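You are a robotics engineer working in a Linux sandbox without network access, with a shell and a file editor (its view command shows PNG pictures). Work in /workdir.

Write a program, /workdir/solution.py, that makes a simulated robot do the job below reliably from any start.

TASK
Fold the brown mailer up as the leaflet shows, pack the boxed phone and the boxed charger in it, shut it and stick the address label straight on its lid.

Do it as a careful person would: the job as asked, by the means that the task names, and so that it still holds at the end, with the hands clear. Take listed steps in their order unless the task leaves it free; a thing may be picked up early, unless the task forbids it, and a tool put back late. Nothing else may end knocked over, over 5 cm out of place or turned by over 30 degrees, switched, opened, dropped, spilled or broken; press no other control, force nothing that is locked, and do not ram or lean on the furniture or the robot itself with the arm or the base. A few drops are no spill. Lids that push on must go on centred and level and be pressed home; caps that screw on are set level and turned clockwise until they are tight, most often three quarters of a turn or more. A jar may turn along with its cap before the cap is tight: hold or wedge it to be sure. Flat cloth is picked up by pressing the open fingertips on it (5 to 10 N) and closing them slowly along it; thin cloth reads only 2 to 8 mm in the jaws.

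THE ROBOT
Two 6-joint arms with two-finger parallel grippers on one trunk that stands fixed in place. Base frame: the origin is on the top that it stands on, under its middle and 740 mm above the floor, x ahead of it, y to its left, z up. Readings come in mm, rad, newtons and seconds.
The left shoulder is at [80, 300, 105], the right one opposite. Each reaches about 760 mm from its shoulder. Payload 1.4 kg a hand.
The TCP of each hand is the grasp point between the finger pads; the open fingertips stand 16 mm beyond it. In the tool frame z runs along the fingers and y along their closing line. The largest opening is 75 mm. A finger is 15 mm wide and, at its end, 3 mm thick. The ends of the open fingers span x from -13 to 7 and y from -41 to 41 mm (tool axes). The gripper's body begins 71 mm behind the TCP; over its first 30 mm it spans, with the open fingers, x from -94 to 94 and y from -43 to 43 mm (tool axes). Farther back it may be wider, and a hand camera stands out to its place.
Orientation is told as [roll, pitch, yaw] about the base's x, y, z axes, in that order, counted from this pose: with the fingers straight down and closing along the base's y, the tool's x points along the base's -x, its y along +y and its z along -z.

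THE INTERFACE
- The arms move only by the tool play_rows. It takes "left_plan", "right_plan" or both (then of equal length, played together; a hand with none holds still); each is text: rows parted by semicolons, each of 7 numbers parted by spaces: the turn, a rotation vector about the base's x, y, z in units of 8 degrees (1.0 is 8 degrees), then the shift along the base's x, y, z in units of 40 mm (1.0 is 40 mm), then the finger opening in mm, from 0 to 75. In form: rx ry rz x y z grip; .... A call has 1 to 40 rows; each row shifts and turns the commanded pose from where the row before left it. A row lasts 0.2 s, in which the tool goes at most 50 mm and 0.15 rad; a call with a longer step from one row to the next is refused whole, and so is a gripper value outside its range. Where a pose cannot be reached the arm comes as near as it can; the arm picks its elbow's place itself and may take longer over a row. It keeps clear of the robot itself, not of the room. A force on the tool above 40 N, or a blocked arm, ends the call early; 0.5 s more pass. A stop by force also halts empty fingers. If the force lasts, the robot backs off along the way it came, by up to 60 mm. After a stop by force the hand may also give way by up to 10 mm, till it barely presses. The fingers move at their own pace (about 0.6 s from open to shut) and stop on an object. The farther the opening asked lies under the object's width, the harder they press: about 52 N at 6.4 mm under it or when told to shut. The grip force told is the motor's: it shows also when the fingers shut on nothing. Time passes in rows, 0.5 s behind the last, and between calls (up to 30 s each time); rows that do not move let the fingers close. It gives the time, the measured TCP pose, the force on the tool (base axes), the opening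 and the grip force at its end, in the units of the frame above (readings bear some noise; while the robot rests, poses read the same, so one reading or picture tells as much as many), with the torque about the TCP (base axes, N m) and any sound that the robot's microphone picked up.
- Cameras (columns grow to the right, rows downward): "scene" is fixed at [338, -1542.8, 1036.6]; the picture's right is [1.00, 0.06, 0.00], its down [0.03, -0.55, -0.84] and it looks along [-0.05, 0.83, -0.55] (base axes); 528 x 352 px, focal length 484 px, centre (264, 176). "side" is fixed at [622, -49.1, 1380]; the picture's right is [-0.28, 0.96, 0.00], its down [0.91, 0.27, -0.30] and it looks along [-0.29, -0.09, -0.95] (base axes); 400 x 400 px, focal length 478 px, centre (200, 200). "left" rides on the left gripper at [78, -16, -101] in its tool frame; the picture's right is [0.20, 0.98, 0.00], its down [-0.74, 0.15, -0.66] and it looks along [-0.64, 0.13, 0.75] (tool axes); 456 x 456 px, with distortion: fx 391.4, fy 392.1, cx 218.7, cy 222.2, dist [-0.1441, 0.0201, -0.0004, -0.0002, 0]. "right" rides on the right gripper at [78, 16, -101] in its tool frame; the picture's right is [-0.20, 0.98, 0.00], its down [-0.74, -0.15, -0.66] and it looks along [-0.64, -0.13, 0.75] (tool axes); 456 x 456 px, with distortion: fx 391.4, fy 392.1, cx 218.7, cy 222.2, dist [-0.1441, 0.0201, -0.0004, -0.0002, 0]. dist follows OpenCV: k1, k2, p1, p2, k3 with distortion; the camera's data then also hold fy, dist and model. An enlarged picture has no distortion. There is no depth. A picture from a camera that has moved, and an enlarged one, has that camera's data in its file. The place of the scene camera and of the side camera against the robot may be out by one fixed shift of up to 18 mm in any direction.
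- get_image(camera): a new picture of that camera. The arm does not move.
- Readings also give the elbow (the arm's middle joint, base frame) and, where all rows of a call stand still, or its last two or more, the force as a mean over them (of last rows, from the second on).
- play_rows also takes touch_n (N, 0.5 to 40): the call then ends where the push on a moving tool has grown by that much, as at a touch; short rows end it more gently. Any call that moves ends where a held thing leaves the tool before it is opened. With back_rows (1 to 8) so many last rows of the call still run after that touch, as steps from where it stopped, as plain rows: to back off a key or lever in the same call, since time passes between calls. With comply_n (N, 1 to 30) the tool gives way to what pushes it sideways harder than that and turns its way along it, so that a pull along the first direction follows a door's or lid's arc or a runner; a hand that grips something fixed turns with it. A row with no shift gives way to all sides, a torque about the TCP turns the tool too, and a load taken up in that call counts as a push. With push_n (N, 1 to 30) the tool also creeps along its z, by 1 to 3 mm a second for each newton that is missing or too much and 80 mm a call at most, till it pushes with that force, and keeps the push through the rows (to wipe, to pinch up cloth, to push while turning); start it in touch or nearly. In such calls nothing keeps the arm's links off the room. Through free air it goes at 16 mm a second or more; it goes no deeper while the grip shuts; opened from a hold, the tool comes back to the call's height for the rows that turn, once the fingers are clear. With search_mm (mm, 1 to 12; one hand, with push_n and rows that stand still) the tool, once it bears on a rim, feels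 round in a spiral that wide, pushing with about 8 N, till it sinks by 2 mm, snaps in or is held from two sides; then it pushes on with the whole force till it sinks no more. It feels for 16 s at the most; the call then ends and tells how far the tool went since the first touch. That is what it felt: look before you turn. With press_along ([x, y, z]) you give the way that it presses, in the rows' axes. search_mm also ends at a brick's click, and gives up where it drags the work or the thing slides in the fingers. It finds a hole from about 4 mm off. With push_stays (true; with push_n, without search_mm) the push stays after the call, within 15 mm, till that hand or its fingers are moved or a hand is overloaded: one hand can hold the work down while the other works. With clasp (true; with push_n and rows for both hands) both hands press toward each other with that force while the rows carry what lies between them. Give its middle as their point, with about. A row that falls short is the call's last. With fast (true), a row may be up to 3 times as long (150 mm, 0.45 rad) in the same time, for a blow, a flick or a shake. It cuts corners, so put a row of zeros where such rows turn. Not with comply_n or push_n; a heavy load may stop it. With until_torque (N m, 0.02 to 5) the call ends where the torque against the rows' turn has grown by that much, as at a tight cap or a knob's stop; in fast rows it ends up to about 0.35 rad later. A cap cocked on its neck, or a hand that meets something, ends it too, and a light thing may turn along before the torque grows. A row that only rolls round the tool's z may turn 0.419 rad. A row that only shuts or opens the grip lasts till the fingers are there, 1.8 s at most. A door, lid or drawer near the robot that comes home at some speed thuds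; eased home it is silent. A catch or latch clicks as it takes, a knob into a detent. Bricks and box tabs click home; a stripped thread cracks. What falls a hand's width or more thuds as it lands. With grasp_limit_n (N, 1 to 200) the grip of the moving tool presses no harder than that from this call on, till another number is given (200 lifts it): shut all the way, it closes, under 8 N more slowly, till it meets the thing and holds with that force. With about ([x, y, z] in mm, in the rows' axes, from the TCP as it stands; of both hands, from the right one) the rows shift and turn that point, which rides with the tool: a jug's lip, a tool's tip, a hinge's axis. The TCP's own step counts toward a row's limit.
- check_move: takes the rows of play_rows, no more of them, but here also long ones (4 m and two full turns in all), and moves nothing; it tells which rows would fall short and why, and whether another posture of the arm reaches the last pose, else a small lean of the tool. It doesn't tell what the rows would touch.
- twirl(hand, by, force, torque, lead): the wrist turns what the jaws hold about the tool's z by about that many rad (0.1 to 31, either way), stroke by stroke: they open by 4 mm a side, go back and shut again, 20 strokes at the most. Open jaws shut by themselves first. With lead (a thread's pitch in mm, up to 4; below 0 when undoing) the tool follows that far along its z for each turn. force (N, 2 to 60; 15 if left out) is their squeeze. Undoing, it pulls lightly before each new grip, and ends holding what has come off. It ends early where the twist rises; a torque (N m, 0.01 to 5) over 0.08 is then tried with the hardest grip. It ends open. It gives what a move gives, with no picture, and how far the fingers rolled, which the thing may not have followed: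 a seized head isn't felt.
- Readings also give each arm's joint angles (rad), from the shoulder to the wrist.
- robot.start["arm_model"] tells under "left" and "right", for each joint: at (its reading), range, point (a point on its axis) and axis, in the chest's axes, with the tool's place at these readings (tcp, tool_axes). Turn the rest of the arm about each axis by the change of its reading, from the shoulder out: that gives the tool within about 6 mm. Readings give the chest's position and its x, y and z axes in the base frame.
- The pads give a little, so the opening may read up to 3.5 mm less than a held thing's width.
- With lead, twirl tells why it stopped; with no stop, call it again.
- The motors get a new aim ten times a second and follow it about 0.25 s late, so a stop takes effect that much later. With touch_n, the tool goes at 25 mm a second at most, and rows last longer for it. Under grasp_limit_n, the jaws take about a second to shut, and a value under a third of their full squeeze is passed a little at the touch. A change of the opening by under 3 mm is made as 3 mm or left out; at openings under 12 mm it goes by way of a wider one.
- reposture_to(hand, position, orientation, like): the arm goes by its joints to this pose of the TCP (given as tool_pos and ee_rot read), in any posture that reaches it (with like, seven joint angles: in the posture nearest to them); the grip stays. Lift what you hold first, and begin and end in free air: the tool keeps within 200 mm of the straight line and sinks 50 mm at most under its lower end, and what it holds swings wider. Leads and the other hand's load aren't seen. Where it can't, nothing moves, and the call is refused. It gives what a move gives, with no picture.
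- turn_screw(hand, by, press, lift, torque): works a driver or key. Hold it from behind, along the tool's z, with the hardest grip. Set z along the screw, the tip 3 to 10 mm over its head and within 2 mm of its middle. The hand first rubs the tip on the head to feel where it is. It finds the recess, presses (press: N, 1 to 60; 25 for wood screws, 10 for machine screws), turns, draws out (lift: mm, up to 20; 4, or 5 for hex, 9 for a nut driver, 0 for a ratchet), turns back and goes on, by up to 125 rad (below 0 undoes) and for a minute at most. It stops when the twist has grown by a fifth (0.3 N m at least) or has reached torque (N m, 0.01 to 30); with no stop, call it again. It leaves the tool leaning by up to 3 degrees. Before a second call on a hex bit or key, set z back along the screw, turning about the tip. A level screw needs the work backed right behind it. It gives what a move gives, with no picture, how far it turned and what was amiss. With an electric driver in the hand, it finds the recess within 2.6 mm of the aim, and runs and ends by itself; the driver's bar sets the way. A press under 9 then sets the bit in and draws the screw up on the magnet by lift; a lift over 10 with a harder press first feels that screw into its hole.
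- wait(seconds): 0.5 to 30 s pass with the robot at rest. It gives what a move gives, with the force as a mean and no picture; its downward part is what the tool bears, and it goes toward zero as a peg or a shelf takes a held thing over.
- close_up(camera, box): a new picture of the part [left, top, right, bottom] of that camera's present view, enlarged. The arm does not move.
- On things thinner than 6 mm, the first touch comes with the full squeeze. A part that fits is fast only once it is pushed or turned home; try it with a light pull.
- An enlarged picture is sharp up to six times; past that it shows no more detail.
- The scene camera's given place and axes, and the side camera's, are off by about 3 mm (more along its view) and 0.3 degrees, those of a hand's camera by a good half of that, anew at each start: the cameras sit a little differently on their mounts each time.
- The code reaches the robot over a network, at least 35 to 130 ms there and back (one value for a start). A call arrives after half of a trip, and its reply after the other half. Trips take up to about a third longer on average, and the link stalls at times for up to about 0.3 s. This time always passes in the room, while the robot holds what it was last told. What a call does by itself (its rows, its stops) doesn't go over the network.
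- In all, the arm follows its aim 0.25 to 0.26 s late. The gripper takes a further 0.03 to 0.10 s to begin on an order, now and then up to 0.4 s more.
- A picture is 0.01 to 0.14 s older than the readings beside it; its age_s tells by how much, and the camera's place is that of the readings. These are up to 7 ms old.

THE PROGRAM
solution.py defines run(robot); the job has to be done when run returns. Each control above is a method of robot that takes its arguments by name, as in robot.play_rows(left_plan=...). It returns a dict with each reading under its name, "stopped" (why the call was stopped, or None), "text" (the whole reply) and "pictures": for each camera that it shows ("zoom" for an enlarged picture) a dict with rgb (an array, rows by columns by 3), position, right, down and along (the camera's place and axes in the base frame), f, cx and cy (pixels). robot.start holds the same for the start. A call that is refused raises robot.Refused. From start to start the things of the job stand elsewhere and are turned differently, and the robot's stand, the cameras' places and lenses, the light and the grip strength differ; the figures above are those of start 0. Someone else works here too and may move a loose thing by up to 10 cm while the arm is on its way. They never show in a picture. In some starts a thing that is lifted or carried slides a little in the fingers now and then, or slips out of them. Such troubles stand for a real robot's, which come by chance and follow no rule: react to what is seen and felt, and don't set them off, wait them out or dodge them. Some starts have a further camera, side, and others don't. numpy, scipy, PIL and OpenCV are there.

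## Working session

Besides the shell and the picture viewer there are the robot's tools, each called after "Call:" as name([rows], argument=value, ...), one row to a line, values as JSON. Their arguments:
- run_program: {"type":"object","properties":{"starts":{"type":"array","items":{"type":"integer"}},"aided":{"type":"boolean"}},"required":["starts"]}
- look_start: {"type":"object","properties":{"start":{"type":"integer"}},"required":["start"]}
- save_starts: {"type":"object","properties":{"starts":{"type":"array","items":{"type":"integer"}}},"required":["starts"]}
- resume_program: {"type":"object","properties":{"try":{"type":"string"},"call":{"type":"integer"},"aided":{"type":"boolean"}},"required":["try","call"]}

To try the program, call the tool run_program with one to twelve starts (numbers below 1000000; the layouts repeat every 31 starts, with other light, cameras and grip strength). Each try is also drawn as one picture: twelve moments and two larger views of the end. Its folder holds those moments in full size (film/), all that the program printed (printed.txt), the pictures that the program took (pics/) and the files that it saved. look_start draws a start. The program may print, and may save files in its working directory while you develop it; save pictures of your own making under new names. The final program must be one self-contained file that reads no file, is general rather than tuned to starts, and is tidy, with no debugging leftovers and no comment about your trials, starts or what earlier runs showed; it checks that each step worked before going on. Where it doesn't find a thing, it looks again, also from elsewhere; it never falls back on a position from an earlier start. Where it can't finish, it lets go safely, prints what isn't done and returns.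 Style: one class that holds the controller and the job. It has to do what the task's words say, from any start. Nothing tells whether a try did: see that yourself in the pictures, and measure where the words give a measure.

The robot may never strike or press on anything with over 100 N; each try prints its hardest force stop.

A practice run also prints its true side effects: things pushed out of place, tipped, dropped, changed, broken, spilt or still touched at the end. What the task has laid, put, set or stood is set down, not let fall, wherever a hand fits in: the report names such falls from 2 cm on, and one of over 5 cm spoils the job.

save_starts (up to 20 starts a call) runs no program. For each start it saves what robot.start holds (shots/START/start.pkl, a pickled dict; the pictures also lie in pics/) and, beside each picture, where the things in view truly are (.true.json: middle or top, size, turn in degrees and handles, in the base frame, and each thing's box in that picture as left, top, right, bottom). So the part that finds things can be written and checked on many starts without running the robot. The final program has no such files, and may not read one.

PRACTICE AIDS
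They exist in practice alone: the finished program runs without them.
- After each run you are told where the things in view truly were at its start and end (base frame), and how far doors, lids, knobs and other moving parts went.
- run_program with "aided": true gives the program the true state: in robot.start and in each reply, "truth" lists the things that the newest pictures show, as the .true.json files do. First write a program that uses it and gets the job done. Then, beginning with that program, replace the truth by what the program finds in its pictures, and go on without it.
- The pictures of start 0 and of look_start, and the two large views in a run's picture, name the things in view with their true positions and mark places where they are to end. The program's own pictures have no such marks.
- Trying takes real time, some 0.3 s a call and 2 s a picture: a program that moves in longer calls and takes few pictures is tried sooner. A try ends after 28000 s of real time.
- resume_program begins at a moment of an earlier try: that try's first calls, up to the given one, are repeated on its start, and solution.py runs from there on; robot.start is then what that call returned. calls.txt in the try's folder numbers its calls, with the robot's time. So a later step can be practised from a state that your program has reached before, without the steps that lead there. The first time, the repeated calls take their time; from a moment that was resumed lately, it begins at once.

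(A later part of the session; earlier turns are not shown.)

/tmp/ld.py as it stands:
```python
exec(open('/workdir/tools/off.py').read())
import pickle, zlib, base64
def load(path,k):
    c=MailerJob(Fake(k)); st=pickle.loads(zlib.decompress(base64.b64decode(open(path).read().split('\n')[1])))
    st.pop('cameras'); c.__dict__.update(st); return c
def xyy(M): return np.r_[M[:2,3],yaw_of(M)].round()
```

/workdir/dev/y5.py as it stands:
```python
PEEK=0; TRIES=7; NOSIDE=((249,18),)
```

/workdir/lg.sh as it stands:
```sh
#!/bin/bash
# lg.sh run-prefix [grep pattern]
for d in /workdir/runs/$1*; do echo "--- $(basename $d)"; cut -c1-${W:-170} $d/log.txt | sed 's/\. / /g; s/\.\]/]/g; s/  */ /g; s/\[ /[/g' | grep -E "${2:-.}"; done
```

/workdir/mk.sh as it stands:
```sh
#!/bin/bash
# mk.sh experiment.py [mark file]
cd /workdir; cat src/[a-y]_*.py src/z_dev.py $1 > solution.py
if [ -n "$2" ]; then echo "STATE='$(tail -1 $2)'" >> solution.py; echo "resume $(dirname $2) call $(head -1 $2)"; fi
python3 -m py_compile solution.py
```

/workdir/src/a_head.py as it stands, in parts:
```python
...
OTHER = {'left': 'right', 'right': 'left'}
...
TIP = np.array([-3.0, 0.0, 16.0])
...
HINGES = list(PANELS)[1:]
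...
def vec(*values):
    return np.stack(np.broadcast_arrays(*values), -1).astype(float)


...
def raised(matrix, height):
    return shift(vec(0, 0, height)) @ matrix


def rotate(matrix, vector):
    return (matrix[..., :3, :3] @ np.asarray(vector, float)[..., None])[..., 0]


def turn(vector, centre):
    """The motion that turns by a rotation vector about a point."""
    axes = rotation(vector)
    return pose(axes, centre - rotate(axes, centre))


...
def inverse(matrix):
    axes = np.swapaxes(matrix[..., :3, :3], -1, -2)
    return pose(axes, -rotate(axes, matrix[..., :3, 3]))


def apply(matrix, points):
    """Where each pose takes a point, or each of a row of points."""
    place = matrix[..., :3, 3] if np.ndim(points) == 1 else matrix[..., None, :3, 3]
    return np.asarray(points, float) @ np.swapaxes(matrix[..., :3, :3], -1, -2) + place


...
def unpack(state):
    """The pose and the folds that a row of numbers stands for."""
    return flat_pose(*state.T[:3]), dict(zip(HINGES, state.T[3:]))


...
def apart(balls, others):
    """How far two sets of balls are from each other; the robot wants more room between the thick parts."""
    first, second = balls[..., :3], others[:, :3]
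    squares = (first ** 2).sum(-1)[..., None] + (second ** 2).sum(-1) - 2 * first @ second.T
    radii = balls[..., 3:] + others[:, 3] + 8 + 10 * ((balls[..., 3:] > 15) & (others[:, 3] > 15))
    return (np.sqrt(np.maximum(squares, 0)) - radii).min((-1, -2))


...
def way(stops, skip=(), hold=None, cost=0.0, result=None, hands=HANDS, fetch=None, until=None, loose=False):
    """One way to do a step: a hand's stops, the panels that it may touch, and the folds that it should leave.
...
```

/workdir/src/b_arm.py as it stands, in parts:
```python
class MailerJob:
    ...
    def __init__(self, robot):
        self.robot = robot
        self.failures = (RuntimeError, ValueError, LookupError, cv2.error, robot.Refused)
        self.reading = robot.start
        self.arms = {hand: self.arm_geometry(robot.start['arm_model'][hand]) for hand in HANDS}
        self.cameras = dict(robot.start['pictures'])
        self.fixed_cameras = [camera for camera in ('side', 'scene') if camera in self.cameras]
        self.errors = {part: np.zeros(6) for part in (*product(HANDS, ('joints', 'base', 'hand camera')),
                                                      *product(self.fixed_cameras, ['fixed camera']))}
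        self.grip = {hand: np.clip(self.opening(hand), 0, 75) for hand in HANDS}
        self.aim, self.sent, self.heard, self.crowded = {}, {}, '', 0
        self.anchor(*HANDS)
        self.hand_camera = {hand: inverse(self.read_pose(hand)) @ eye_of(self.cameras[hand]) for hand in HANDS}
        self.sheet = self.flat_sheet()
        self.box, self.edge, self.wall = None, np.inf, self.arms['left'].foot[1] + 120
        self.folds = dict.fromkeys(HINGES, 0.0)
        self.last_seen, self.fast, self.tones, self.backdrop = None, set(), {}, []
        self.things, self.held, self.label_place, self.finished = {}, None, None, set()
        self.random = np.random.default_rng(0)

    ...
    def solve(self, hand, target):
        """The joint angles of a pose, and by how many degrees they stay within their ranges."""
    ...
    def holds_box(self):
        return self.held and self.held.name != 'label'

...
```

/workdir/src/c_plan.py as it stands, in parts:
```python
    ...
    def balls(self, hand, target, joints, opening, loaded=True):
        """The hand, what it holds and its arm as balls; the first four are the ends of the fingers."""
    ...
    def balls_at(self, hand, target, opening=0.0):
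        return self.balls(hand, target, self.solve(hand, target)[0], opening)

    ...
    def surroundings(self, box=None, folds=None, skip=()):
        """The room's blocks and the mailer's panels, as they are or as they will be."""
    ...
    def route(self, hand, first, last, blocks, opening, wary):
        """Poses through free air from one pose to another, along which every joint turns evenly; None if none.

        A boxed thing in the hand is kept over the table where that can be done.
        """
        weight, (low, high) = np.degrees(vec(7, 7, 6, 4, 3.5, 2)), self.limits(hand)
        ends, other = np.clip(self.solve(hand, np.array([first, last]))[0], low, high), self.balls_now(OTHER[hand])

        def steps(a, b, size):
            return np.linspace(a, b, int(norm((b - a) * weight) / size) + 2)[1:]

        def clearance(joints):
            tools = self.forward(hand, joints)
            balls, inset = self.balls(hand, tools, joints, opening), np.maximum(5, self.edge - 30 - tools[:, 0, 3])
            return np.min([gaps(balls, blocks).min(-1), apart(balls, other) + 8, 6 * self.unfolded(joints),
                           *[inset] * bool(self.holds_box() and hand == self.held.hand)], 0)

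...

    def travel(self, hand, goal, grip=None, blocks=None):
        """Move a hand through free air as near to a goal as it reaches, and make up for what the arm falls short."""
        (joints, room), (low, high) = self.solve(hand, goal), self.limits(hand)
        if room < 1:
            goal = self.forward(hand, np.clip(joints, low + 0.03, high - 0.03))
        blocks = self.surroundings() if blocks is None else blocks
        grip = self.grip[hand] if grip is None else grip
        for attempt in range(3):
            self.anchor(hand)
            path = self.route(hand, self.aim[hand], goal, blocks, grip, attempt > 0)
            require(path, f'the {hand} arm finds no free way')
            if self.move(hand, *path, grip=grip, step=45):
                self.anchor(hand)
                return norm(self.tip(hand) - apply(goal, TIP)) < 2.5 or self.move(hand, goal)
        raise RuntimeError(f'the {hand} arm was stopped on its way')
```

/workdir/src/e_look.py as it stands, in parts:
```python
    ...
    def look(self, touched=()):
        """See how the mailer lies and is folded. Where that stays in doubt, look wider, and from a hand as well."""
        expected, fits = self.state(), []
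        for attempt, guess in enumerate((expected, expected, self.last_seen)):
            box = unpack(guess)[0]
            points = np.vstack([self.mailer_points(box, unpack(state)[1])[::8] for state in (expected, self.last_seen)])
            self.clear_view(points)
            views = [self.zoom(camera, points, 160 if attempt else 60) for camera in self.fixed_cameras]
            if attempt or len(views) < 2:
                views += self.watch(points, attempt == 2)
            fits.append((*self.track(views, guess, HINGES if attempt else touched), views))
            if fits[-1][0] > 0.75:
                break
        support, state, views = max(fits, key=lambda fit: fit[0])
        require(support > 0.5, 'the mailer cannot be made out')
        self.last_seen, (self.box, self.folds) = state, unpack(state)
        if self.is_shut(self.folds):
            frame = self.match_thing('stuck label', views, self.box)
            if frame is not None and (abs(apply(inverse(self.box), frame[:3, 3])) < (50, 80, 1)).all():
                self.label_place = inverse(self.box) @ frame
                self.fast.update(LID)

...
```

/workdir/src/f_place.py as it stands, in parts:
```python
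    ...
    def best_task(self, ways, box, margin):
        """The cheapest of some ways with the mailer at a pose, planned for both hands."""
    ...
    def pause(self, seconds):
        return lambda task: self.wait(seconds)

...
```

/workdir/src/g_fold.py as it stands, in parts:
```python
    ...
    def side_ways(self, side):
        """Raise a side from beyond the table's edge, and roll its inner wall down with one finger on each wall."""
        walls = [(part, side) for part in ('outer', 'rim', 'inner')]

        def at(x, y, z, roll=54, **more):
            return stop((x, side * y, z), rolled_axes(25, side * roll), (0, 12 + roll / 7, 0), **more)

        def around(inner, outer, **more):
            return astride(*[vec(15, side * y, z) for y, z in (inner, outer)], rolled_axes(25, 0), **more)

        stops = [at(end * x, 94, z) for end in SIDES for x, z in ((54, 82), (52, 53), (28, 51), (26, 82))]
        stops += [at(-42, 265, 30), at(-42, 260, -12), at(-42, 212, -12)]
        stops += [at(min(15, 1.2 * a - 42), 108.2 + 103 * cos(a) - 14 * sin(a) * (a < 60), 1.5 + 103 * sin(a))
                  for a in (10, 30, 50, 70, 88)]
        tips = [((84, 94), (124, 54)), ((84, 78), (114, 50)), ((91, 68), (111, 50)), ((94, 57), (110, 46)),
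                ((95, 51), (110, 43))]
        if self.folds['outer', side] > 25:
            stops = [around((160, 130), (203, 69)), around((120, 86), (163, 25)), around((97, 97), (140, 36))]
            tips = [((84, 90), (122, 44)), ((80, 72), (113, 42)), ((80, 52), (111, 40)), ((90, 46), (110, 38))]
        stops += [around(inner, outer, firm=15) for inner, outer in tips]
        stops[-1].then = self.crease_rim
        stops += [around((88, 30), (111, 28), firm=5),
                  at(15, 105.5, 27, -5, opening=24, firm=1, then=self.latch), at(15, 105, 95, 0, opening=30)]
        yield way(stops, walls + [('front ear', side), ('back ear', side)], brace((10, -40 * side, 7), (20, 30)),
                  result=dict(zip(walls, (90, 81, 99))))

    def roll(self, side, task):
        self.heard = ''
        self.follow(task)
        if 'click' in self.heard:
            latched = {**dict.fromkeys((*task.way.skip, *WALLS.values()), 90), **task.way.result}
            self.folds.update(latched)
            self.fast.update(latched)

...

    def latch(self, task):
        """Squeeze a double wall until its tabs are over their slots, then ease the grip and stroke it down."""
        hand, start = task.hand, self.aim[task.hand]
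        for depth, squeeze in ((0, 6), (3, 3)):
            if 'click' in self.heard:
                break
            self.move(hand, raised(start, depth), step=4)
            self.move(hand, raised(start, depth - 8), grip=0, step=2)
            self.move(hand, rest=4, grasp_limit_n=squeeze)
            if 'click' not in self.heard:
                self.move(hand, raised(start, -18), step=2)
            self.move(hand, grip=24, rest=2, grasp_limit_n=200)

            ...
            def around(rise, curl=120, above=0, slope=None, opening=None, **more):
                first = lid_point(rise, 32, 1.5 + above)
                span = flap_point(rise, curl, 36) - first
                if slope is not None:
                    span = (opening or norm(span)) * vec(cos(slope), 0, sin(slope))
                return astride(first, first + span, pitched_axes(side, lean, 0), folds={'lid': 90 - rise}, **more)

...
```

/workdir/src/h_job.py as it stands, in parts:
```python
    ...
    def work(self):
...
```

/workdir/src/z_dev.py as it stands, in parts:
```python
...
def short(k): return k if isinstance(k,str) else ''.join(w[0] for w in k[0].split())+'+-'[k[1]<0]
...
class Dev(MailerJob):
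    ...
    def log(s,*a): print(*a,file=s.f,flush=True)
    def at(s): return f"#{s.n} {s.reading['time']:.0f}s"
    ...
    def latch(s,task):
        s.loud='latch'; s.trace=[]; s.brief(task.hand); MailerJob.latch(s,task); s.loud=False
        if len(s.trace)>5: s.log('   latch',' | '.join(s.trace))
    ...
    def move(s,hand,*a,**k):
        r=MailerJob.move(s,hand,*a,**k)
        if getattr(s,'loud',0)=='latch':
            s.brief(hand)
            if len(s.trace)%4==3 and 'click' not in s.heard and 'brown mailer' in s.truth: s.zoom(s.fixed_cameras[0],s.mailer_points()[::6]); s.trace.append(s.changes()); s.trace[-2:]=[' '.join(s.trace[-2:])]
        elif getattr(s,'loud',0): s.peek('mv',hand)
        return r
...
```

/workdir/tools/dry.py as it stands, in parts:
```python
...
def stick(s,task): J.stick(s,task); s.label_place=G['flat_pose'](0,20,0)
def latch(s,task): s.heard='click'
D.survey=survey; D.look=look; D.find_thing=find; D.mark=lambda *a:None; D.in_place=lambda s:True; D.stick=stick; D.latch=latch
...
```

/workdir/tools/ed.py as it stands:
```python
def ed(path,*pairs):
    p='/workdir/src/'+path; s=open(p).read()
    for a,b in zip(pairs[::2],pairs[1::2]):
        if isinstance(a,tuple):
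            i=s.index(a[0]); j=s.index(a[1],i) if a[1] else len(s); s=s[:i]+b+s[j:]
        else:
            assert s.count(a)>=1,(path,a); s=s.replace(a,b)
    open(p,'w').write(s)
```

```bash
cd /workdir; python3 - <<'E'
exec(open('tools/ed.py').read())
ed('g_fold.py',
"""            stops = [around((160, 130), (203, 69)), around((120, 86), (163, 25)), around((97, 97), (140, 36))]
            tips = [((84, 90), (122, 44)), ((80, 72), (113, 42)), ((80, 52), (111, 40)), ((90, 46), (110, 38))]
""",
"""            stops = [around((160, 130), (203, 69)), around((120, 86), (163, 25)), around((97, 97), (140, 36)),
                     around((84, 90), (122, 44), firm=15), around((86, 74), (113, 44), firm=15),
                     around((92, 65), (110, 45), firm=8), around((93, 55), (110, 36), firm=6, then=self.pause(6))]
            tips = [((80, 68), (113, 42)), ((80, 52), (111, 40)), ((90, 46), (110, 38))]
""",
'''        """Raise a side from beyond the table's edge, and roll its inner wall down with one finger on each wall."""
''',
'''        """Raise a side from beyond the table's edge, and roll its inner wall down with one finger on each wall.

        A side that has sprung open again is first creased at its top, under the slanted pad of the inner finger.
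        """
''')
ed('c_plan.py',
"np.maximum(5, self.edge - 30 - tools[:, 0, 3])","np.maximum(5, (self.edge - tools[:, 0, 3]) / 4.5)",
"A boxed thing in the hand is kept over the table where that can be done.","A boxed thing in the hand is kept well within the table's edge where that can be done.",
"            balls, inset = self.balls(hand, tools, joints, opening), np.maximum(5, (self.edge - tools[:, 0, 3]) / 4.5)\n",
"            balls, inset = self.balls(hand, tools, joints, opening), np.maximum(5, (self.edge - tools[:, 0, 3]) / 4.5)\n",
"def travel(self, hand, goal, grip=None, blocks=None):","def travel(self, hand, goal, grip=None):",
'''        """Move a hand through free air as near to a goal as it reaches, and make up for what the arm falls short."""
''','''        """Move a hand through free air as near to a goal as it reaches, and make up for what the arm falls short.

        It keeps clear of a flap that is seen bent back as well as of a straight one, and carries a boxed thing gently.
        """
''',
"        blocks = self.surroundings() if blocks is None else blocks\n        grip = self.grip",
"        blocks = np.vstack([self.surroundings(), self.surroundings(folds={'flap': max(0, self.folds['flap'])})])\n        blocks, pace = np.unique(blocks, axis=0), 22 if self.holds_box() else 45\n        grip = self.grip",
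"grip, attempt > 0)","grip, attempt > 0 or self.in_doubt)",
"grip=grip, step=45)","grip=grip, step=pace)")
ed('b_arm.py',"self.last_seen, self.fast, self.tones, self.backdrop = None, set(), {}, []","self.last_seen, self.in_doubt, self.fast, self.tones, self.backdrop = None, False, set(), {}, []")
ed('e_look.py',"self.last_seen, (self.box, self.folds) = state, unpack(state)","self.last_seen, self.in_doubt, (self.box, self.folds) = state, support < 0.78, unpack(state)")
E
cat > dev/y6.py <<'E'
PEEK=1; TRIES=2; LAST=7
def exp(c):
    c.in_doubt=False; c.k=6
    c.folds.update({('outer',1):52,('rim',1):43,('inner',1):70}); c.look(HINGES); c.work()
E
./mk.sh dev/y6.py runs/116_start433/mark_07.txt; grep -n "def gaps" -A12 src/a_head.py;  grep -n "def block" -A6 src/a_head.py
```

```text
resume runs/116_start433 call 206
271:def gaps(balls, blocks):
272-    """The distance from each ball to the nearest block, below zero within it."""
273-    beyond = abs((balls[..., None, :, :3] - blocks[..., None, :3, 3]) @ blocks[..., :3, :3]) - blocks[..., 3:, :3]
274-    x, y, z = np.moveaxis(beyond, -1, 0)
275-    outside = np.sqrt(np.maximum(x, 0) ** 2 + np.maximum(y, 0) ** 2 + np.maximum(z, 0) ** 2)
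276-    return (outside + np.minimum(np.maximum(np.maximum(x, y), z), 0)).min(-2) - balls[..., 3]
277-
278-
279-def apart(balls, others):
280-    """How far two sets of balls are from each other; the robot wants more room between the thick parts."""
281-    first, second = balls[..., :3], others[:, :3]
282-    squares = (first ** 2).sum(-1)[..., None] + (second ** 2).sum(-1) - 2 * first @ second.T
283-    radii = balls[..., 3:] + others[:, 3] + 8 + 10 * ((balls[..., 3:] > 15) & (others[:, 3] > 15))
264:def block(frame, low, high):
265-    """An obstacle: the pose of a cuboid's middle, with its half sizes for a last row."""
266-    matrix = frame @ shift(np.add(low, high) / 2)
267-    matrix[..., 3, :3] = np.subtract(high, low) / 2
268-    return matrix
269-
270-
```

Call:
resume_program(try="116_start433", call=259, aided=true)

```text
start 433: the program ran to its end; ended at 664 s after 28 calls; force stops 2, the hardest at 40 N; side effects: none; picture: runs/117_start433/film.png
truly, at the start (base frame, mm): brown mailer middle [229.0, -73.0, 2.0], turned 59.0 degrees; boxed phone middle [319.0, -525.0, 9.0], turned -109.0 degrees; brown mailer inside top [226.0, -71.0, 3.0], turned 59.0 degrees; boxed charger middle [168.0, -498.0, 10.0], turned 142.0 degrees; address label middle [251.0, 267.0, 75.0], turned 99.0 degrees; brown mailer left front ear middle [243.0, -238.0, 2.0], turned to -0.0 degrees (shut 90.0, open 0.0); label feeder middle [213.0, 261.0, 38.0], turned 99.0 degrees; brown mailer front wall middle [313.0, -123.0, 2.0], turned to 0.0 degrees (shut 90.0, open 0.0); brown mailer right inner wall middle [336.0, 107.0, 2.0], turned to 0.0 degrees (shut 90.0, open 0.0); brown mailer right wall top middle [319.0, 77.0, 2.0], turned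 to 0.0 degrees (shut 90.0, open 0.0); brown mailer left outer wall middle [157.0, -193.0, 2.0], turned to -0.0 degrees (shut 90.0, open 0.0); brown mailer right outer wall middle [301.0, 47.0, 2.0], turned to -0.0 degrees (shut 90.0, open 0.0); brown mailer left wall top middle [140.0, -223.0, 2.0], turned to 0.0 degrees (shut 90.0, open 0.0); brown mailer right back ear middle [215.0, 92.0, 2.0], turned to 0.0 degrees (shut 90.0, open 0.0); brown mailer left inner wall middle [122.0, -253.0, 2.0], turned to 0.0 degrees (shut 90.0, open 0.0); brown mailer right front ear middle [381.0, -7.0, 2.0], turned to -0.0 degrees (shut 90.0, open 0.0)
truly, at the end (base frame, mm): brown mailer middle [292.0, -86.0, 2.0], turned -62.0 degrees; boxed phone middle [319.0, -525.0, 9.0], turned -109.0 degrees; brown mailer inside top [295.0, -84.0, 3.0], turned -62.0 degrees; boxed charger middle [168.0, -498.0, 10.0], turned 142.0 degrees; address label middle [251.0, 267.0, 75.0], turned 99.0 degrees; brown mailer right lid wing middle [430.0, -149.0, 125.0], turned to 0.2 degrees (shut 90.0, open 0.0); brown mailer left lid wing middle [317.0, 64.0, 125.0], turned to 0.1 degrees (shut 90.0, open 0.0); brown mailer right inner wall middle [348.0, -192.0, 66.0], turned to 68.3 degrees (shut 90.0, open 0.0); brown mailer tuck flap middle [408.0, -24.0, 207.0], turned to -0.5 degrees (shut 90.0, open 0.0); brown mailer right wall top middle [362.0, -218.0, 53.0], turned to 43.2 degrees (shut 90.0, open 0.0); label feeder middle [213.0, 261.0, 38.0], turned 99.0 degrees; brown mailer lid middle [373.0, -43.0, 123.0], turned to -26.6 degrees (shut 90.0, open 0.0); brown mailer right front ear middle [308.0, -197.0, 33.0], turned to 89.6 degrees (shut 90.0, open 0.0); brown mailer right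 outer wall middle [353.0, -200.0, 26.0], turned to 49.5 degrees (shut 90.0, open 0.0); brown mailer left back ear middle [304.0, 67.0, 32.0], turned to -35.3 degrees (shut 90.0, open 0.0); brown mailer right back ear middle [373.0, -163.0, 31.0], turned to 88.4 degrees (shut 90.0, open 0.0)
truly, parts that move: brown mailer left front ear turns from 90 (shut) to 0 (open) degrees: -0 at the start, -72.3 to -0 on the way, -34.9 at the end; brown mailer front wall turns from 90 (shut) to 0 (open) degrees: 0 at the start, 0 to 159.7 on the way, 86.7 at the end; brown mailer right inner wall turns from 90 (shut) to 0 (open) degrees: 0 at the start, 0 to 117.6 on the way, 68.3 at the end; brown mailer right wall top turns from 90 (shut) to 0 (open) degrees: 0 at the start, 0 to 76.8 on the way, 43.2 at the end; brown mailer left outer wall turns from 90 (shut) to 0 (open) degrees: -0 at the start, -0 to 0.8 on the way, 0.3 at the end; brown mailer right outer wall turns from 90 (shut) to 0 (open) degrees: -0 at the start, -0.4 to 90.7 on the way, 49.5 at the end; brown mailer left wall top turns from 90 (shut) to 0 (open) degrees: 0 at the start, -0.2 to 0 on the way, -0.2 at the end; brown mailer right back ear turns from 90 (shut) to 0 (open) degrees: 0 at the start, -71.7 to 147.8 on the way, 88.4 at the end
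```

```bash
cd /workdir; W=210 ./lg.sh 117
```

```text
--- 117_start433
 T#208 580s [318 -69 -150] err [-1 3 -1] front=82(+7) lid=-34 o+=52 r+=44 i+=69 be-=-35(-7)
== 7 crease the back wall #209 586s
#209 586s do l cost 24.7/1.0 hold [28 0 7] z [-0.2 0.2 -0.9]
 hold F [-3.8 -3.4 21.7]
 >> #224 630s stopped in row 2 (left hand): the force on the tool passed its limit at 40 N
 #226 640s s5 l[-37 -10 34] lag[0 0 -0] F[-4 -4 5] w0 box[31 6 -2] front=87 o+=50 be+=89 back=92 lid=-26
 T#233 654s [292 -86 -152] front=87 back=92 lid=-27
== 8 roll a side wall in #234 664s
EXC KeyboardInterrupt() exp:2156>work:1996>do_stage:1968>attempt:2141
end #234 664s real 193 cpu 31
```

```bash
cd /workdir; python3 - <<'E'
exec(open('tools/ed.py').read())
ed('c_plan.py',
"        blocks = np.vstack([self.surroundings(), self.surroundings(folds={'flap': max(0, self.folds['flap'])})])\n        blocks, pace = np.unique(blocks, axis=0), 22 if self.holds_box() else 45\n",
"        straight = self.surroundings(folds={'flap': max(0, self.folds['flap'])})\n        blocks = np.unique(np.vstack([self.surroundings(), straight]), axis=0)\n",
"grip=grip, step=pace)","grip=grip, step=22 if self.holds_box() else 45)")
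E
cat > dev/y6.py <<'E'
PEEK=1; TRIES=2; LAST=7
def exp(c):
    c.in_doubt=False; c.k=6; c.tries=0
    c.folds.update({('outer',1):52,('rim',1):43,('inner',1):70}); c.look(HINGES)
    task=c.best_task(list(c.side_ways(1)),c.box,5); c.roll(1,task); c.look(task.way.skip); c.log(c.heard)
E
./mk.sh dev/y6.py runs/116_start433/mark_07.txt
```

```text
resume runs/116_start433 call 206
```

Call:
resume_program(try="116_start433", call=259, aided=true)

```text
start 433: the program ran to its end; ended at 674 s after 63 calls; force stops 0; side effects: none; picture: runs/118_start433/film.png
truly, at the start (base frame, mm): brown mailer middle [229.0, -73.0, 2.0], turned 59.0 degrees; boxed phone middle [319.0, -525.0, 9.0], turned -109.0 degrees; brown mailer inside top [226.0, -71.0, 3.0], turned 59.0 degrees; boxed charger middle [168.0, -498.0, 10.0], turned 142.0 degrees; address label middle [251.0, 267.0, 75.0], turned 99.0 degrees; brown mailer left front ear middle [243.0, -238.0, 2.0], turned to -0.0 degrees (shut 90.0, open 0.0); label feeder middle [213.0, 261.0, 38.0], turned 99.0 degrees; brown mailer front wall middle [313.0, -123.0, 2.0], turned to 0.0 degrees (shut 90.0, open 0.0); brown mailer right inner wall middle [336.0, 107.0, 2.0], turned to 0.0 degrees (shut 90.0, open 0.0); brown mailer right wall top middle [319.0, 77.0, 2.0], turned to 0.0 degrees (shut 90.0, open 0.0); brown mailer left outer wall middle [157.0, -193.0, 2.0], turned to -0.0 degrees (shut 90.0, open 0.0); brown mailer right outer wall middle [301.0, 47.0, 2.0], turned to -0.0 degrees (shut 90.0, open 0.0); brown mailer left wall top middle [140.0, -223.0, 2.0], turned to 0.0 degrees (shut 90.0, open 0.0); brown mailer right back ear middle [215.0, 92.0, 2.0], turned to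 0.0 degrees (shut 90.0, open 0.0); brown mailer left inner wall middle [122.0, -253.0, 2.0], turned to 0.0 degrees (shut 90.0, open 0.0); brown mailer right front ear middle [381.0, -7.0, 2.0], turned to -0.0 degrees (shut 90.0, open 0.0)
truly, at the end (base frame, mm): brown mailer middle [318.0, -69.0, 2.0], turned -61.0 degrees; boxed phone middle [319.0, -525.0, 9.0], turned -109.0 degrees; brown mailer inside top [321.0, -67.0, 3.0], turned -61.0 degrees; boxed charger middle [168.0, -498.0, 10.0], turned 142.0 degrees; address label middle [251.0, 267.0, 75.0], turned 99.0 degrees; brown mailer left lid wing middle [363.0, 95.0, 113.0], turned to 0.1 degrees (shut 90.0, open 0.0); brown mailer right inner wall middle [375.0, -170.0, 66.0], turned to 69.5 degrees (shut 90.0, open 0.0); brown mailer right wall top middle [390.0, -196.0, 55.0], turned to 42.9 degrees (shut 90.0, open 0.0); label feeder middle [213.0, 261.0, 38.0], turned 99.0 degrees; brown mailer right lid wing middle [481.0, -115.0, 114.0], turned to 0.2 degrees (shut 90.0, open 0.0); brown mailer tuck flap middle [475.0, 21.0, 181.0], turned to -1.1 degrees (shut 90.0, open 0.0); brown mailer right front ear middle [337.0, -178.0, 32.0], turned to 89.6 degrees (shut 90.0, open 0.0); brown mailer right outer wall middle [381.0, -180.0, 26.0], turned to 51.9 degrees (shut 90.0, open 0.0); brown mailer right back ear middle [406.0, -141.0, 36.0], turned to 86.1 degrees (shut 90.0, open 0.0); brown mailer lid middle [421.0, -10.0, 112.0], turned to -33.6 degrees (shut 90.0, open 0.0); brown mailer left inner wall middle [215.0, 113.0, 2.0], turned to -0.1 degrees (shut 90.0, open 0.0)
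truly, parts that move: brown mailer left front ear turns from 90 (shut) to 0 (open) degrees: -0 at the start, -35 to -0 on the way, -34.9 at the end; brown mailer front wall turns from 90 (shut) to 0 (open) degrees: 0 at the start, 0 to 89.3 on the way, 89.1 at the end; brown mailer right inner wall turns from 90 (shut) to 0 (open) degrees: 0 at the start, 0 to 120 on the way, 69.5 at the end; brown mailer right wall top turns from 90 (shut) to 0 (open) degrees: 0 at the start, 0 to 61.6 on the way, 42.9 at the end; brown mailer left outer wall turns from 90 (shut) to 0 (open) degrees: -0 at the start, -0 to 0.3 on the way, 0.2 at the end; brown mailer right outer wall turns from 90 (shut) to 0 (open) degrees: -0 at the start, -0 to 90.4 on the way, 51.9 at the end; brown mailer left wall top turns from 90 (shut) to 0 (open) degrees: 0 at the start, -0.2 to 0 on the way, -0.2 at the end; brown mailer right back ear turns from 90 (shut) to 0 (open) degrees: 0 at the start, 0 to 91.9 on the way, 86.1 at the end
```

```bash
cd /workdir; W=260 ./lg.sh 118
```

```text
--- 118_start433
 T#208 580s [318 -69 -150] err [-1 3 -1] front=82(+7) lid=-34 o+=52 r+=44 i+=69 be-=-36(-6)
#208 580s do r cost 0.5/0.0 hold [10 -40 7] z [0 0 -1]
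 hold F [0.7 2.5 20.3]
 #221 608s s3 r[14 103 66] lag[3 -3 -0] F[-3 3 1] w60 box[0 3 1] front=89 o+=76
 #223 609s s4 r[14 101 60] lag[3 -4 -1] F[-3 4 0] w40 box[0 3 1] o+=88 be+=89
 #225 610s s5 r[14 103 56] lag[3 -5 -1] F[2 2 5] w25 box[0 3 1] i+=83 r+=50 o+=90 be+=92
 #230 620s s6 r[14 102 52] lag[3 -2 -12] F[7 10 18] w27 box[0 3 1] r+=52
 #234 624s s7 r[15 97 55] lag[3 -6 3] F[-1 2 -2] w42 box[0 3 1] i+=70 r+=44 o+=86 be+=89
 #237 626s s8 r[15 95 47] lag[2 -4 -3] F[-0 1 3] w32 box[0 3 1] i+=82 r+=52 o+=90 be+=92
 #243 640s s9 r[13 100 25] lag[3 -3 -3] F[1 1 4] w24 i+=103 r+=60 be+=89
 >> #244 641s stopped in row 3 (right hand): the held thing left the tool
 #246 642s s10 r[14 99 27] lag[3 -2 -0] F[-4 2 1] w22 i+=106 lid=-36
 latch [104 28] F0 w23.5 | [104 28] F1 w23.5 | [106 26] F22 w9.5 box[0 3 1] i+=120 lid=-38 | [106 23] F11 w10.5 | [106 14] F9 w10.8 | [105 12] F3 w23.8 | [103 29] F-1 w23.8 box[0 3 1] i+=107 r+=58 | [106 28] F20 w9.2 | [106 25
 #262 661s s11 r[12 106 10] lag[3 1 -1] F[0 -0 3] w24 box[0 3 -0]
 T#269 674s [318 -69 -151] err [-1 3 0] front=89 be+=86(+20) r+=43(-33) i+=70(+31) be-=-36(-6)
end #269 674s real 332 cpu 10
```

```bash
cd /workdir; cp old/src_ctx14a/g_fold.py src/g_fold.py; python3 - <<'E'
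exec(open('tools/ed.py').read())
ed('g_fold.py',
"firm=1, then=self.latch), at(15, 105, 95, 0, opening=30)]",
"firm=1, then=partial(self.latch, side)),\n                  at(15, 105, 95, 0, opening=30)]",
"    def latch(self, task):\n",
'''    def shear(self, side, task, upright):
        """Squeeze a double wall near its top and roll the hand inward, which draws the inner wall down the outer."""
        first, last = [turn(rotate(task.box, vec(-side * roll, 0, 0)), apply(upright, TIP) + (0, 0, 8)) @ upright
                       for roll in (30, -6)]
        if self.move(task.hand, upright, first, step=4):
            self.move(task.hand, grip=0, rest=2)
            self.move(task.hand, raised(last, -3), step=3, rest=20)
            self.move(task.hand, grip=24, rest=2)

    def latch(self, side, task):
''',
"""        for depth, squeeze in ((0, 6), (3, 3)):
            if 'click' in self.heard:
""","""        for depth, squeeze, stiff in ((0, 6, False), (3, 3, False), (0, 6, True)):
            if stiff and 'click' not in self.heard:
                self.shear(side, task, raised(start, 20))
            if 'click' in self.heard:
""")
ed('z_dev.py',"def latch(s,task):","def latch(s,side,task):","MailerJob.latch(s,task)","MailerJob.latch(s,side,task)")
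E
awk 'length>120{print FILENAME": "FNR}' src/[a-y]_*.py; grep -n "def turn" -A5 src/a_head.py; grep -n "def raised" -A3 src/a_head.py; grep -n click tools/dry.py
cat > dev/y6.py <<'E'
PEEK=1; TRIES=2; LAST=7
def exp(c):
    c.in_doubt=False; c.k=6; c.tries=0
    c.folds.update({('outer',1):52,('rim',1):43,('inner',1):70}); c.look(HINGES)
    task=c.best_task(list(c.side_ways(1)),c.box,5); c.roll(1,task); c.look(task.way.skip); c.log(c.heard)
E
cat > /tmp/t12.py <<'E'
exec(open('/tmp/ld.py').read())
np.set_printoptions(precision=1,suppress=True)
c=load('runs/116_start433/mark_07.txt',30)
t=c.best_task(list(c.side_ways(1)),c.box,5)
c.aim[t.hand]=t.poses[-2]
def mv(hand,*p,**k):
    for q in p: print(apply(inverse(c.box)@q,TIP),(inverse(c.box)@q)[:3,2].round(2)*100,c.solve(hand,q)[1].round(),apart(c.balls_at(hand,q,20),c.balls_at(OTHER[hand],t.hold)).round(),k)
    return True
c.move=mv; c.heard=''; c.latch(1,t)
E
./mk.sh dev/y5.py; (python3 /tmp/t12.py &  timeout 200 python3 tools/dry.py 4 | tail -12; wait)
```

```text
171:def turn(vector, centre):
172-    """The motion that turns by a rotation vector about a point."""
173-    axes = rotation(vector)
174-    return pose(axes, centre - rotate(axes, centre))
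175-
176-
163:def raised(matrix, height):
164-    return shift(vec(0, 0, height)) @ matrix
165-
166-
46:def latch(s,task): s.heard='click'
[ 15.  105.5  27. ] [-42.   8. -90.] 29.0 10.0 {'step': 4}
[ 15.  105.5  19. ] [-42.   8. -90.] 28.0 7.0 {'grip': 0, 'step': 2}
[ 15.  105.5   9. ] [-42.   8. -90.] 28.0 4.0 {'step': 2}
[ 15.  105.5  30. ] [-42.   8. -90.] 29.0 12.0 {'step': 4}
[ 15.  105.5  22. ] [-42.   8. -90.] 28.0 8.0 {'grip': 0, 'step': 2}
[ 15.  105.5   9. ] [-42.   8. -90.] 28.0 4.0 {'step': 2}
[ 15.  105.5  47. ] [-42.   8. -90.] 29.0 9.0 {'step': 4}
[ 15.  101.5  48.1] [-42. -38. -82.] 31.0 59.0 {'step': 4}
[ 15.  106.3  44. ] [-42.  17. -89.] 29.0 1.0 {'step': 3, 'rest': 20}
[ 15.  105.5  27. ] [-42.   8. -90.] 29.0 10.0 {'step': 4}
[ 15.  105.5  19. ] [-42.   8. -90.] 28.0 7.0 {'grip': 0, 'step': 2}
[ 15.  105.5   9. ] [-42.   8. -90.] 28.0 4.0 {'step': 2}
#183 378s do r cost 1.4/0.0 hold [ 33. -15.   7.] z [-0.2  0.  -1. ]
#196 426s do r cost 0.7/0.0 hold [33.  0.  7.] z [-0.2  0.  -1. ]
#211 467s do l cost 0.2/0.0 hold [-14. -10.   7.] z [ 0.  0. -1.]
#226 518s carry l[65. 25. 36.] to [323.  29. 153.]
#233 536s do l cost 0.8/0.0 hold [30. 40.  7.] z [ 0.  0. -1.]
#246 585s do l cost 2.5/0.0 hold [30. 40.  7.] z [ 0.  0. -1.]
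#259 639s do l cost 0.7/0.0 hold [30. 55.  7.] z [ 0.  0. -1.]
  SETBACK #279 695s TypeError('latch() takes 2 positional arguments but 3 were given') attempt:1948>roll:1640>follow:2144>follow:1499
NOTE Giving up: latch() takes 2 positional arguments but 3 were given.
NOTE Not done: folding the mailer, packing the phone, packing the charger, shutting the mailer, sticking the label on straight.
end #281 698s real 87 cpu 95
```

```bash
cd /workdir; sed -i 's/for roll in (30, -6)\]/for roll in (32, -3)]/' src/g_fold.py; sed -i "s/def latch(s,task): s.heard/def latch(s,side,task): s.heard/" tools/dry.py; cp -r src old/src_ctx14b; cat src/[a-y]_*.py > solution.py; python3 -m py_compile solution.py && python3 -c "import solution" && wc -l solution.py; grep -n -i "truth\|open(\|pickle\|start [0-9]" solution.py; head -30 solution.py; cp solution.py old/final_a.py
```

```text
2013 solution.py
"""Folds a roll-end mailer, packs a phone and a charger in it, shuts it and labels it.

Lengths are in mm and angles in degrees; joint angles alone are in radians. Poses are 4 x 4 matrices, and most
functions also take arrays of them. The mailer's frame has its origin under the middle of its floor, X toward the
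front wall and Z up. A side of the mailer is named by the sign of its Y.
"""
import re
from contextlib import suppress
from functools import partial
from itertools import groupby, product
from types import SimpleNamespace as Record

import cv2
import numpy as np
from scipy.optimize import least_squares
from scipy.sparse import csr_matrix
from scipy.sparse.csgraph import dijkstra
from scipy.spatial import cKDTree
from scipy.spatial.distance import cdist
from scipy.spatial.transform import Rotation

HANDS = ('left', 'right')
OTHER = {'left': 'right', 'right': 'left'}
OUTWARD = {'left': 1, 'right': -1}
SIDES = (1, -1)
JOINTS = [0, 1, 3, 4, 5, 6]
TOOL_DOWN = np.diag([-1.0, 1.0, -1.0])
WORLD = np.eye(4)
TIP = np.array([-3.0, 0.0, 16.0])
SAG_PER_NM = np.array([0.0, 0.1, 0.13, 0.42, 0.55, 0.0])
```

Call:
run_program(starts=[433,429,5000,5003,5006,5009,5012,5015,5018,5021,5024,5027])

```text
start 433: the program ran to its end; ended at 1282 s after 536 calls; force stops 0; side effects: none; picture: runs/119_start433/film.png
truly, at the start (base frame, mm): brown mailer middle [229.0, -73.0, 2.0], turned 59.0 degrees; boxed phone middle [319.0, -525.0, 9.0], turned -109.0 degrees; brown mailer inside top [226.0, -71.0, 3.0], turned 59.0 degrees; boxed charger middle [168.0, -498.0, 10.0], turned 142.0 degrees; address label middle [251.0, 267.0, 75.0], turned 99.0 degrees; brown mailer left front ear middle [243.0, -238.0, 2.0], turned to -0.0 degrees (shut 90.0, open 0.0); label feeder middle [213.0, 261.0, 38.0], turned 99.0 degrees; brown mailer front wall middle [313.0, -123.0, 2.0], turned to 0.0 degrees (shut 90.0, open 0.0); brown mailer right inner wall middle [336.0, 107.0, 2.0], turned to 0.0 degrees (shut 90.0, open 0.0); brown mailer right wall top middle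 [319.0, 77.0, 2.0], turned to 0.0 degrees (shut 90.0, open 0.0); brown mailer left outer wall middle [157.0, -193.0, 2.0], turned to -0.0 degrees (shut 90.0, open 0.0); brown mailer right outer wall middle [301.0, 47.0, 2.0], turned to -0.0 degrees (shut 90.0, open 0.0); brown mailer left wall top middle [140.0, -223.0, 2.0], turned to 0.0 degrees (shut 90.0, open 0.0); brown mailer right back ear middle [215.0, 92.0, 2.0], turned to 0.0 degrees (shut 90.0, open 0.0); brown mailer left inner wall middle [122.0, -253.0, 2.0], turned to 0.0 degrees (shut 90.0, open 0.0); brown mailer right front ear middle [381.0, -7.0, 2.0], turned to -0.0 degrees (shut 90.0, open 0.0)
truly, at the end (base frame, mm): brown mailer middle [331.0, -69.0, 2.0], turned 53.0 degrees; boxed phone middle [331.0, -75.0, 12.0], turned -127.0 degrees; brown mailer inside top [328.0, -67.0, 3.0], turned 53.0 degrees; boxed charger middle [331.0, -75.0, 31.0], turned -127.0 degrees; address label middle [342.0, -51.0, 64.0], turned 52.0 degrees; label feeder middle [213.0, 261.0, 38.0], turned 99.0 degrees; brown mailer left wall top middle [268.0, -153.0, 65.0], turned to 82.2 degrees (shut 90.0, open 0.0); brown mailer left front ear middle [298.0, -176.0, 32.0], turned to 89.6 degrees (shut 90.0, open 0.0); brown mailer left lid wing middle [275.0, -145.0, 39.0], turned to 97.0 degrees (shut 90.0, open 0.0); brown mailer right wall top middle [394.0, 15.0, 65.0], turned to 81.9 degrees (shut 90.0, open 0.0); brown mailer left inner wall middle [270.0, -150.0, 34.0], turned to 97.1 degrees (shut 90.0, open 0.0); brown mailer left outer wall middle [266.0, -156.0, 33.0], turned to 89.6 degrees (shut 90.0, open 0.0); brown mailer lid middle [331.0, -69.0, 62.0], turned to 91.1 degrees (shut 90.0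, open 0.0); brown mailer right back ear middle [365.0, 36.0, 31.0], turned to 89.6 degrees (shut 90.0, open 0.0); brown mailer front wall middle [385.0, -109.0, 33.0], turned to 89.4 degrees (shut 90.0, open 0.0); brown mailer tuck flap middle [382.0, -108.0, 32.0], turned to 88.5 degrees (shut 90.0, open 0.0)
truly, parts that move: brown mailer left front ear turns from 90 (shut) to 0 (open) degrees: -0 at the start, -77.3 to 166.8 on the way, 89.6 at the end; brown mailer front wall turns from 90 (shut) to 0 (open) degrees: 0 at the start, 0 to 161.1 on the way, 89.4 at the end; brown mailer right inner wall turns from 90 (shut) to 0 (open) degrees: 0 at the start, 0 to 111.2 on the way, 97.3 at the end; brown mailer right wall top turns from 90 (shut) to 0 (open) degrees: 0 at the start, 0 to 100.1 on the way, 81.9 at the end; brown mailer left outer wall turns from 90 (shut) to 0 (open) degrees: -0 at the start, -0 to 90.4 on the way, 89.6 at the end; brown mailer right outer wall turns from 90 (shut) to 0 (open) degrees: -0 at the start, -0.2 to 90.5 on the way, 89.6 at the end; brown mailer left wall top turns from 90 (shut) to 0 (open) degrees: 0 at the start, -0.1 to 100.1 on the way, 82.2 at the end; brown mailer right back ear turns from 90 (shut) to 0 (open) degrees: 0 at the start, -72 to 146.4 on the way, 89.6 at the end

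start 429: the program ran to its end; ended at 1213 s after 491 calls; force stops 0; side effects: none; picture: runs/119_start429/film.png
truly, at the start (base frame, mm): brown mailer middle [310.0, -238.0, 2.0], turned 81.0 degrees; boxed phone middle [282.0, -614.0, 9.0], turned -145.0 degrees; brown mailer inside top [306.0, -237.0, 3.0], turned 81.0 degrees; boxed charger middle [129.0, -553.0, 10.0], turned 99.0 degrees; address label middle [233.0, 138.0, 75.0], turned 124.0 degrees; brown mailer front wall middle [406.0, -254.0, 2.0], turned to 0.0 degrees (shut 90.0, open 0.0); brown mailer left front ear middle [383.0, -387.0, 2.0], turned to -0.0 degrees (shut 90.0, open 0.0); brown mailer left outer wall middle [287.0, -376.0, 2.0], turned to 0.0 degrees (shut 90.0, open 0.0); brown mailer left wall top middle [281.0, -410.0, 2.0], turned to 0.0 degrees (shut 90.0, open 0.0); brown mailer right front ear middle [427.0, -121.0, 2.0], turned to 0.0 degrees (shut 90.0, open 0.0); brown mailer left inner wall middle [276.0, -444.0, 2.0], turned to 0.0 degrees (shut 90.0, open 0.0); brown mailer back wall middle [213.0, -222.0, 2.0], turned to -0.0 degrees (shut 90.0, open 0.0); brown mailer right outer wall middle [333.0, -100.0, 2.0], turned to 0.0 degrees (shut 90.0, open 0.0); brown mailer left back ear middle [192.0, -355.0, 2.0], turned to 0.0 degrees (shut 90.0, open 0.0); brown mailer right wall top middle [338.0, -65.0, 2.0], turned to 0.0 degrees (shut 90.0, open 0.0); label feeder middle [202.0, 117.0, 38.0], turned 124.0 degrees
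truly, at the end (base frame, mm): brown mailer middle [343.0, -56.0, 2.0], turned 125.0 degrees; boxed phone middle [283.0, -616.0, 9.0], turned -145.0 degrees; brown mailer inside top [340.0, -58.0, 3.0], turned 125.0 degrees; boxed charger middle [129.0, -553.0, 10.0], turned 99.0 degrees; address label middle [233.0, 138.0, 75.0], turned 124.0 degrees; brown mailer right front ear middle [313.0, 51.0, 32.0], turned to 89.7 degrees (shut 90.0, open 0.0); label feeder middle [202.0, 117.0, 38.0], turned 124.0 degrees; brown mailer right wall top middle [283.0, 30.0, 65.0], turned to 80.9 degrees (shut 90.0, open 0.0); brown mailer right outer wall middle [281.0, 33.0, 33.0], turned to 89.6 degrees (shut 90.0, open 0.0); brown mailer right inner wall middle [285.0, 27.0, 35.0], turned to 98.3 degrees (shut 90.0, open 0.0); brown mailer right back ear middle [253.0, 9.0, 32.0], turned to 89.6 degrees (shut 90.0, open 0.0); brown mailer front wall middle [398.0, -17.0, 33.0], turned to 89.9 degrees (shut 90.0, open 0.0); brown mailer right lid wing middle [222.0, -26.0, 133.0], turned to 96.6 degrees (shut 90.0, open 0.0); folded orange t-shirt middle [190.0, -936.0, 29.0], turned 91.0 degrees; folded orange t-shirt middle [173.0, -941.0, 9.0], turned 89.0 degrees; brown mailer back wall middle [288.0, -94.0, 33.0], turned to 89.5 degrees (shut 90.0, open 0.0)
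truly, parts that move: brown mailer front wall turns from 90 (shut) to 0 (open) degrees: 0 at the start, 0 to 161.2 on the way, 89.9 at the end; brown mailer left front ear turns from 90 (shut) to 0 (open) degrees: -0 at the start, -74.1 to 155.8 on the way, 89.6 at the end; brown mailer left outer wall turns from 90 (shut) to 0 (open) degrees: 0 at the start, 0 to 90.5 on the way, 89.6 at the end; brown mailer left wall top turns from 90 (shut) to 0 (open) degrees: 0 at the start, 0 to 99.9 on the way, 82.3 at the end; brown mailer right front ear turns from 90 (shut) to 0 (open) degrees: 0 at the start, -78.5 to 166.8 on the way, 89.7 at the end; brown mailer left inner wall turns from 90 (shut) to 0 (open) degrees: 0 at the start, 0 to 109.7 on the way, 97 at the end; brown mailer back wall turns from 90 (shut) to 0 (open) degrees: -0 at the start, -0.1 to 159.4 on the way, 89.5 at the end; brown mailer right outer wall turns from 90 (shut) to 0 (open) degrees: 0 at the start, -0.2 to 90.5 on the way, 89.6 at the end
Giving up: cannot pack the phone: the arms find no way to do it.
Not done: packing the phone, packing the charger, shutting the mailer, sticking the label on straight.

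start 5000: the program ran to its end; ended at 1308 s after 550 calls; force stops 0; side effects: none; picture: runs/119_start5000/film.png
truly, at the start (base frame, mm): brown mailer middle [271.0, -229.0, 2.0], turned 73.0 degrees; boxed phone middle [318.0, -631.0, 9.0], turned -31.0 degrees; brown mailer inside top [267.0, -228.0, 3.0], turned 73.0 degrees; boxed charger middle [161.0, -581.0, 10.0], turned 18.0 degrees; address label middle [182.0, 96.0, 75.0], turned 111.0 degrees; brown mailer front wall middle [364.0, -259.0, 2.0], turned to 0.0 degrees (shut 90.0, open 0.0); brown mailer left front ear middle [323.0, -387.0, 2.0], turned to -0.0 degrees (shut 90.0, open 0.0); brown mailer right front ear middle [404.0, -130.0, 2.0], turned to -0.0 degrees (shut 90.0, open 0.0); brown mailer left outer wall middle [229.0, -363.0, 2.0], turned to 0.0 degrees (shut 90.0, open 0.0); brown mailer left wall top middle [218.0, -396.0, 2.0], turned to 0.0 degrees (shut 90.0, open 0.0); brown mailer right outer wall middle [313.0, -96.0, 2.0], turned to 0.0 degrees (shut 90.0, open 0.0); brown mailer left inner wall middle [208.0, -429.0, 2.0], turned to 0.0 degrees (shut 90.0, open 0.0); brown mailer back wall middle [177.0, -200.0, 2.0], turned to -0.0 degrees (shut 90.0, open 0.0); brown mailer right wall top middle [324.0, -63.0, 2.0], turned to 0.0 degrees (shut 90.0, open 0.0); brown mailer left back ear middle [138.0, -329.0, 2.0], turned to 0.0 degrees (shut 90.0, open 0.0); brown mailer right inner wall middle [334.0, -30.0, 2.0], turned to 0.0 degrees (shut 90.0, open 0.0)
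truly, at the end (base frame, mm): brown mailer middle [333.0, -42.0, 2.0], turned 125.0 degrees; boxed phone middle [333.0, -35.0, 12.0], turned -55.0 degrees; brown mailer inside top [330.0, -44.0, 3.0], turned 125.0 degrees; boxed charger middle [334.0, -36.0, 31.0], turned -55.0 degrees; address label middle [326.0, -22.0, 64.0], turned 126.0 degrees; brown mailer left wall top middle [393.0, -128.0, 65.0], turned to 83.7 degrees (shut 90.0, open 0.0); brown mailer left back ear middle [364.0, -149.0, 31.0], turned to 89.6 degrees (shut 90.0, open 0.0); brown mailer right front ear middle [303.0, 65.0, 32.0], turned to 89.7 degrees (shut 90.0, open 0.0); brown mailer right wall top middle [273.0, 44.0, 65.0], turned to 84.0 degrees (shut 90.0, open 0.0); brown mailer left outer wall middle [395.0, -131.0, 33.0], turned to 89.6 degrees (shut 90.0, open 0.0); brown mailer left inner wall middle [391.0, -125.0, 34.0], turned to 95.7 degrees (shut 90.0, open 0.0); brown mailer left lid wing middle [387.0, -119.0, 39.0], turned to 96.2 degrees (shut 90.0, open 0.0); brown mailer right outer wall middle [271.0, 47.0, 33.0], turned to 89.6 degrees (shut 90.0, open 0.0); brown mailer right inner wall middle [275.0, 41.0, 34.0], turned to 95.3 degrees (shut 90.0, open 0.0); brown mailer right lid wing middle [279.0, 36.0, 39.0], turned to 95.3 degrees (shut 90.0, open 0.0); brown mailer left front ear middle [424.0, -107.0, 32.0], turned to 89.6 degrees (shut 90.0, open 0.0)
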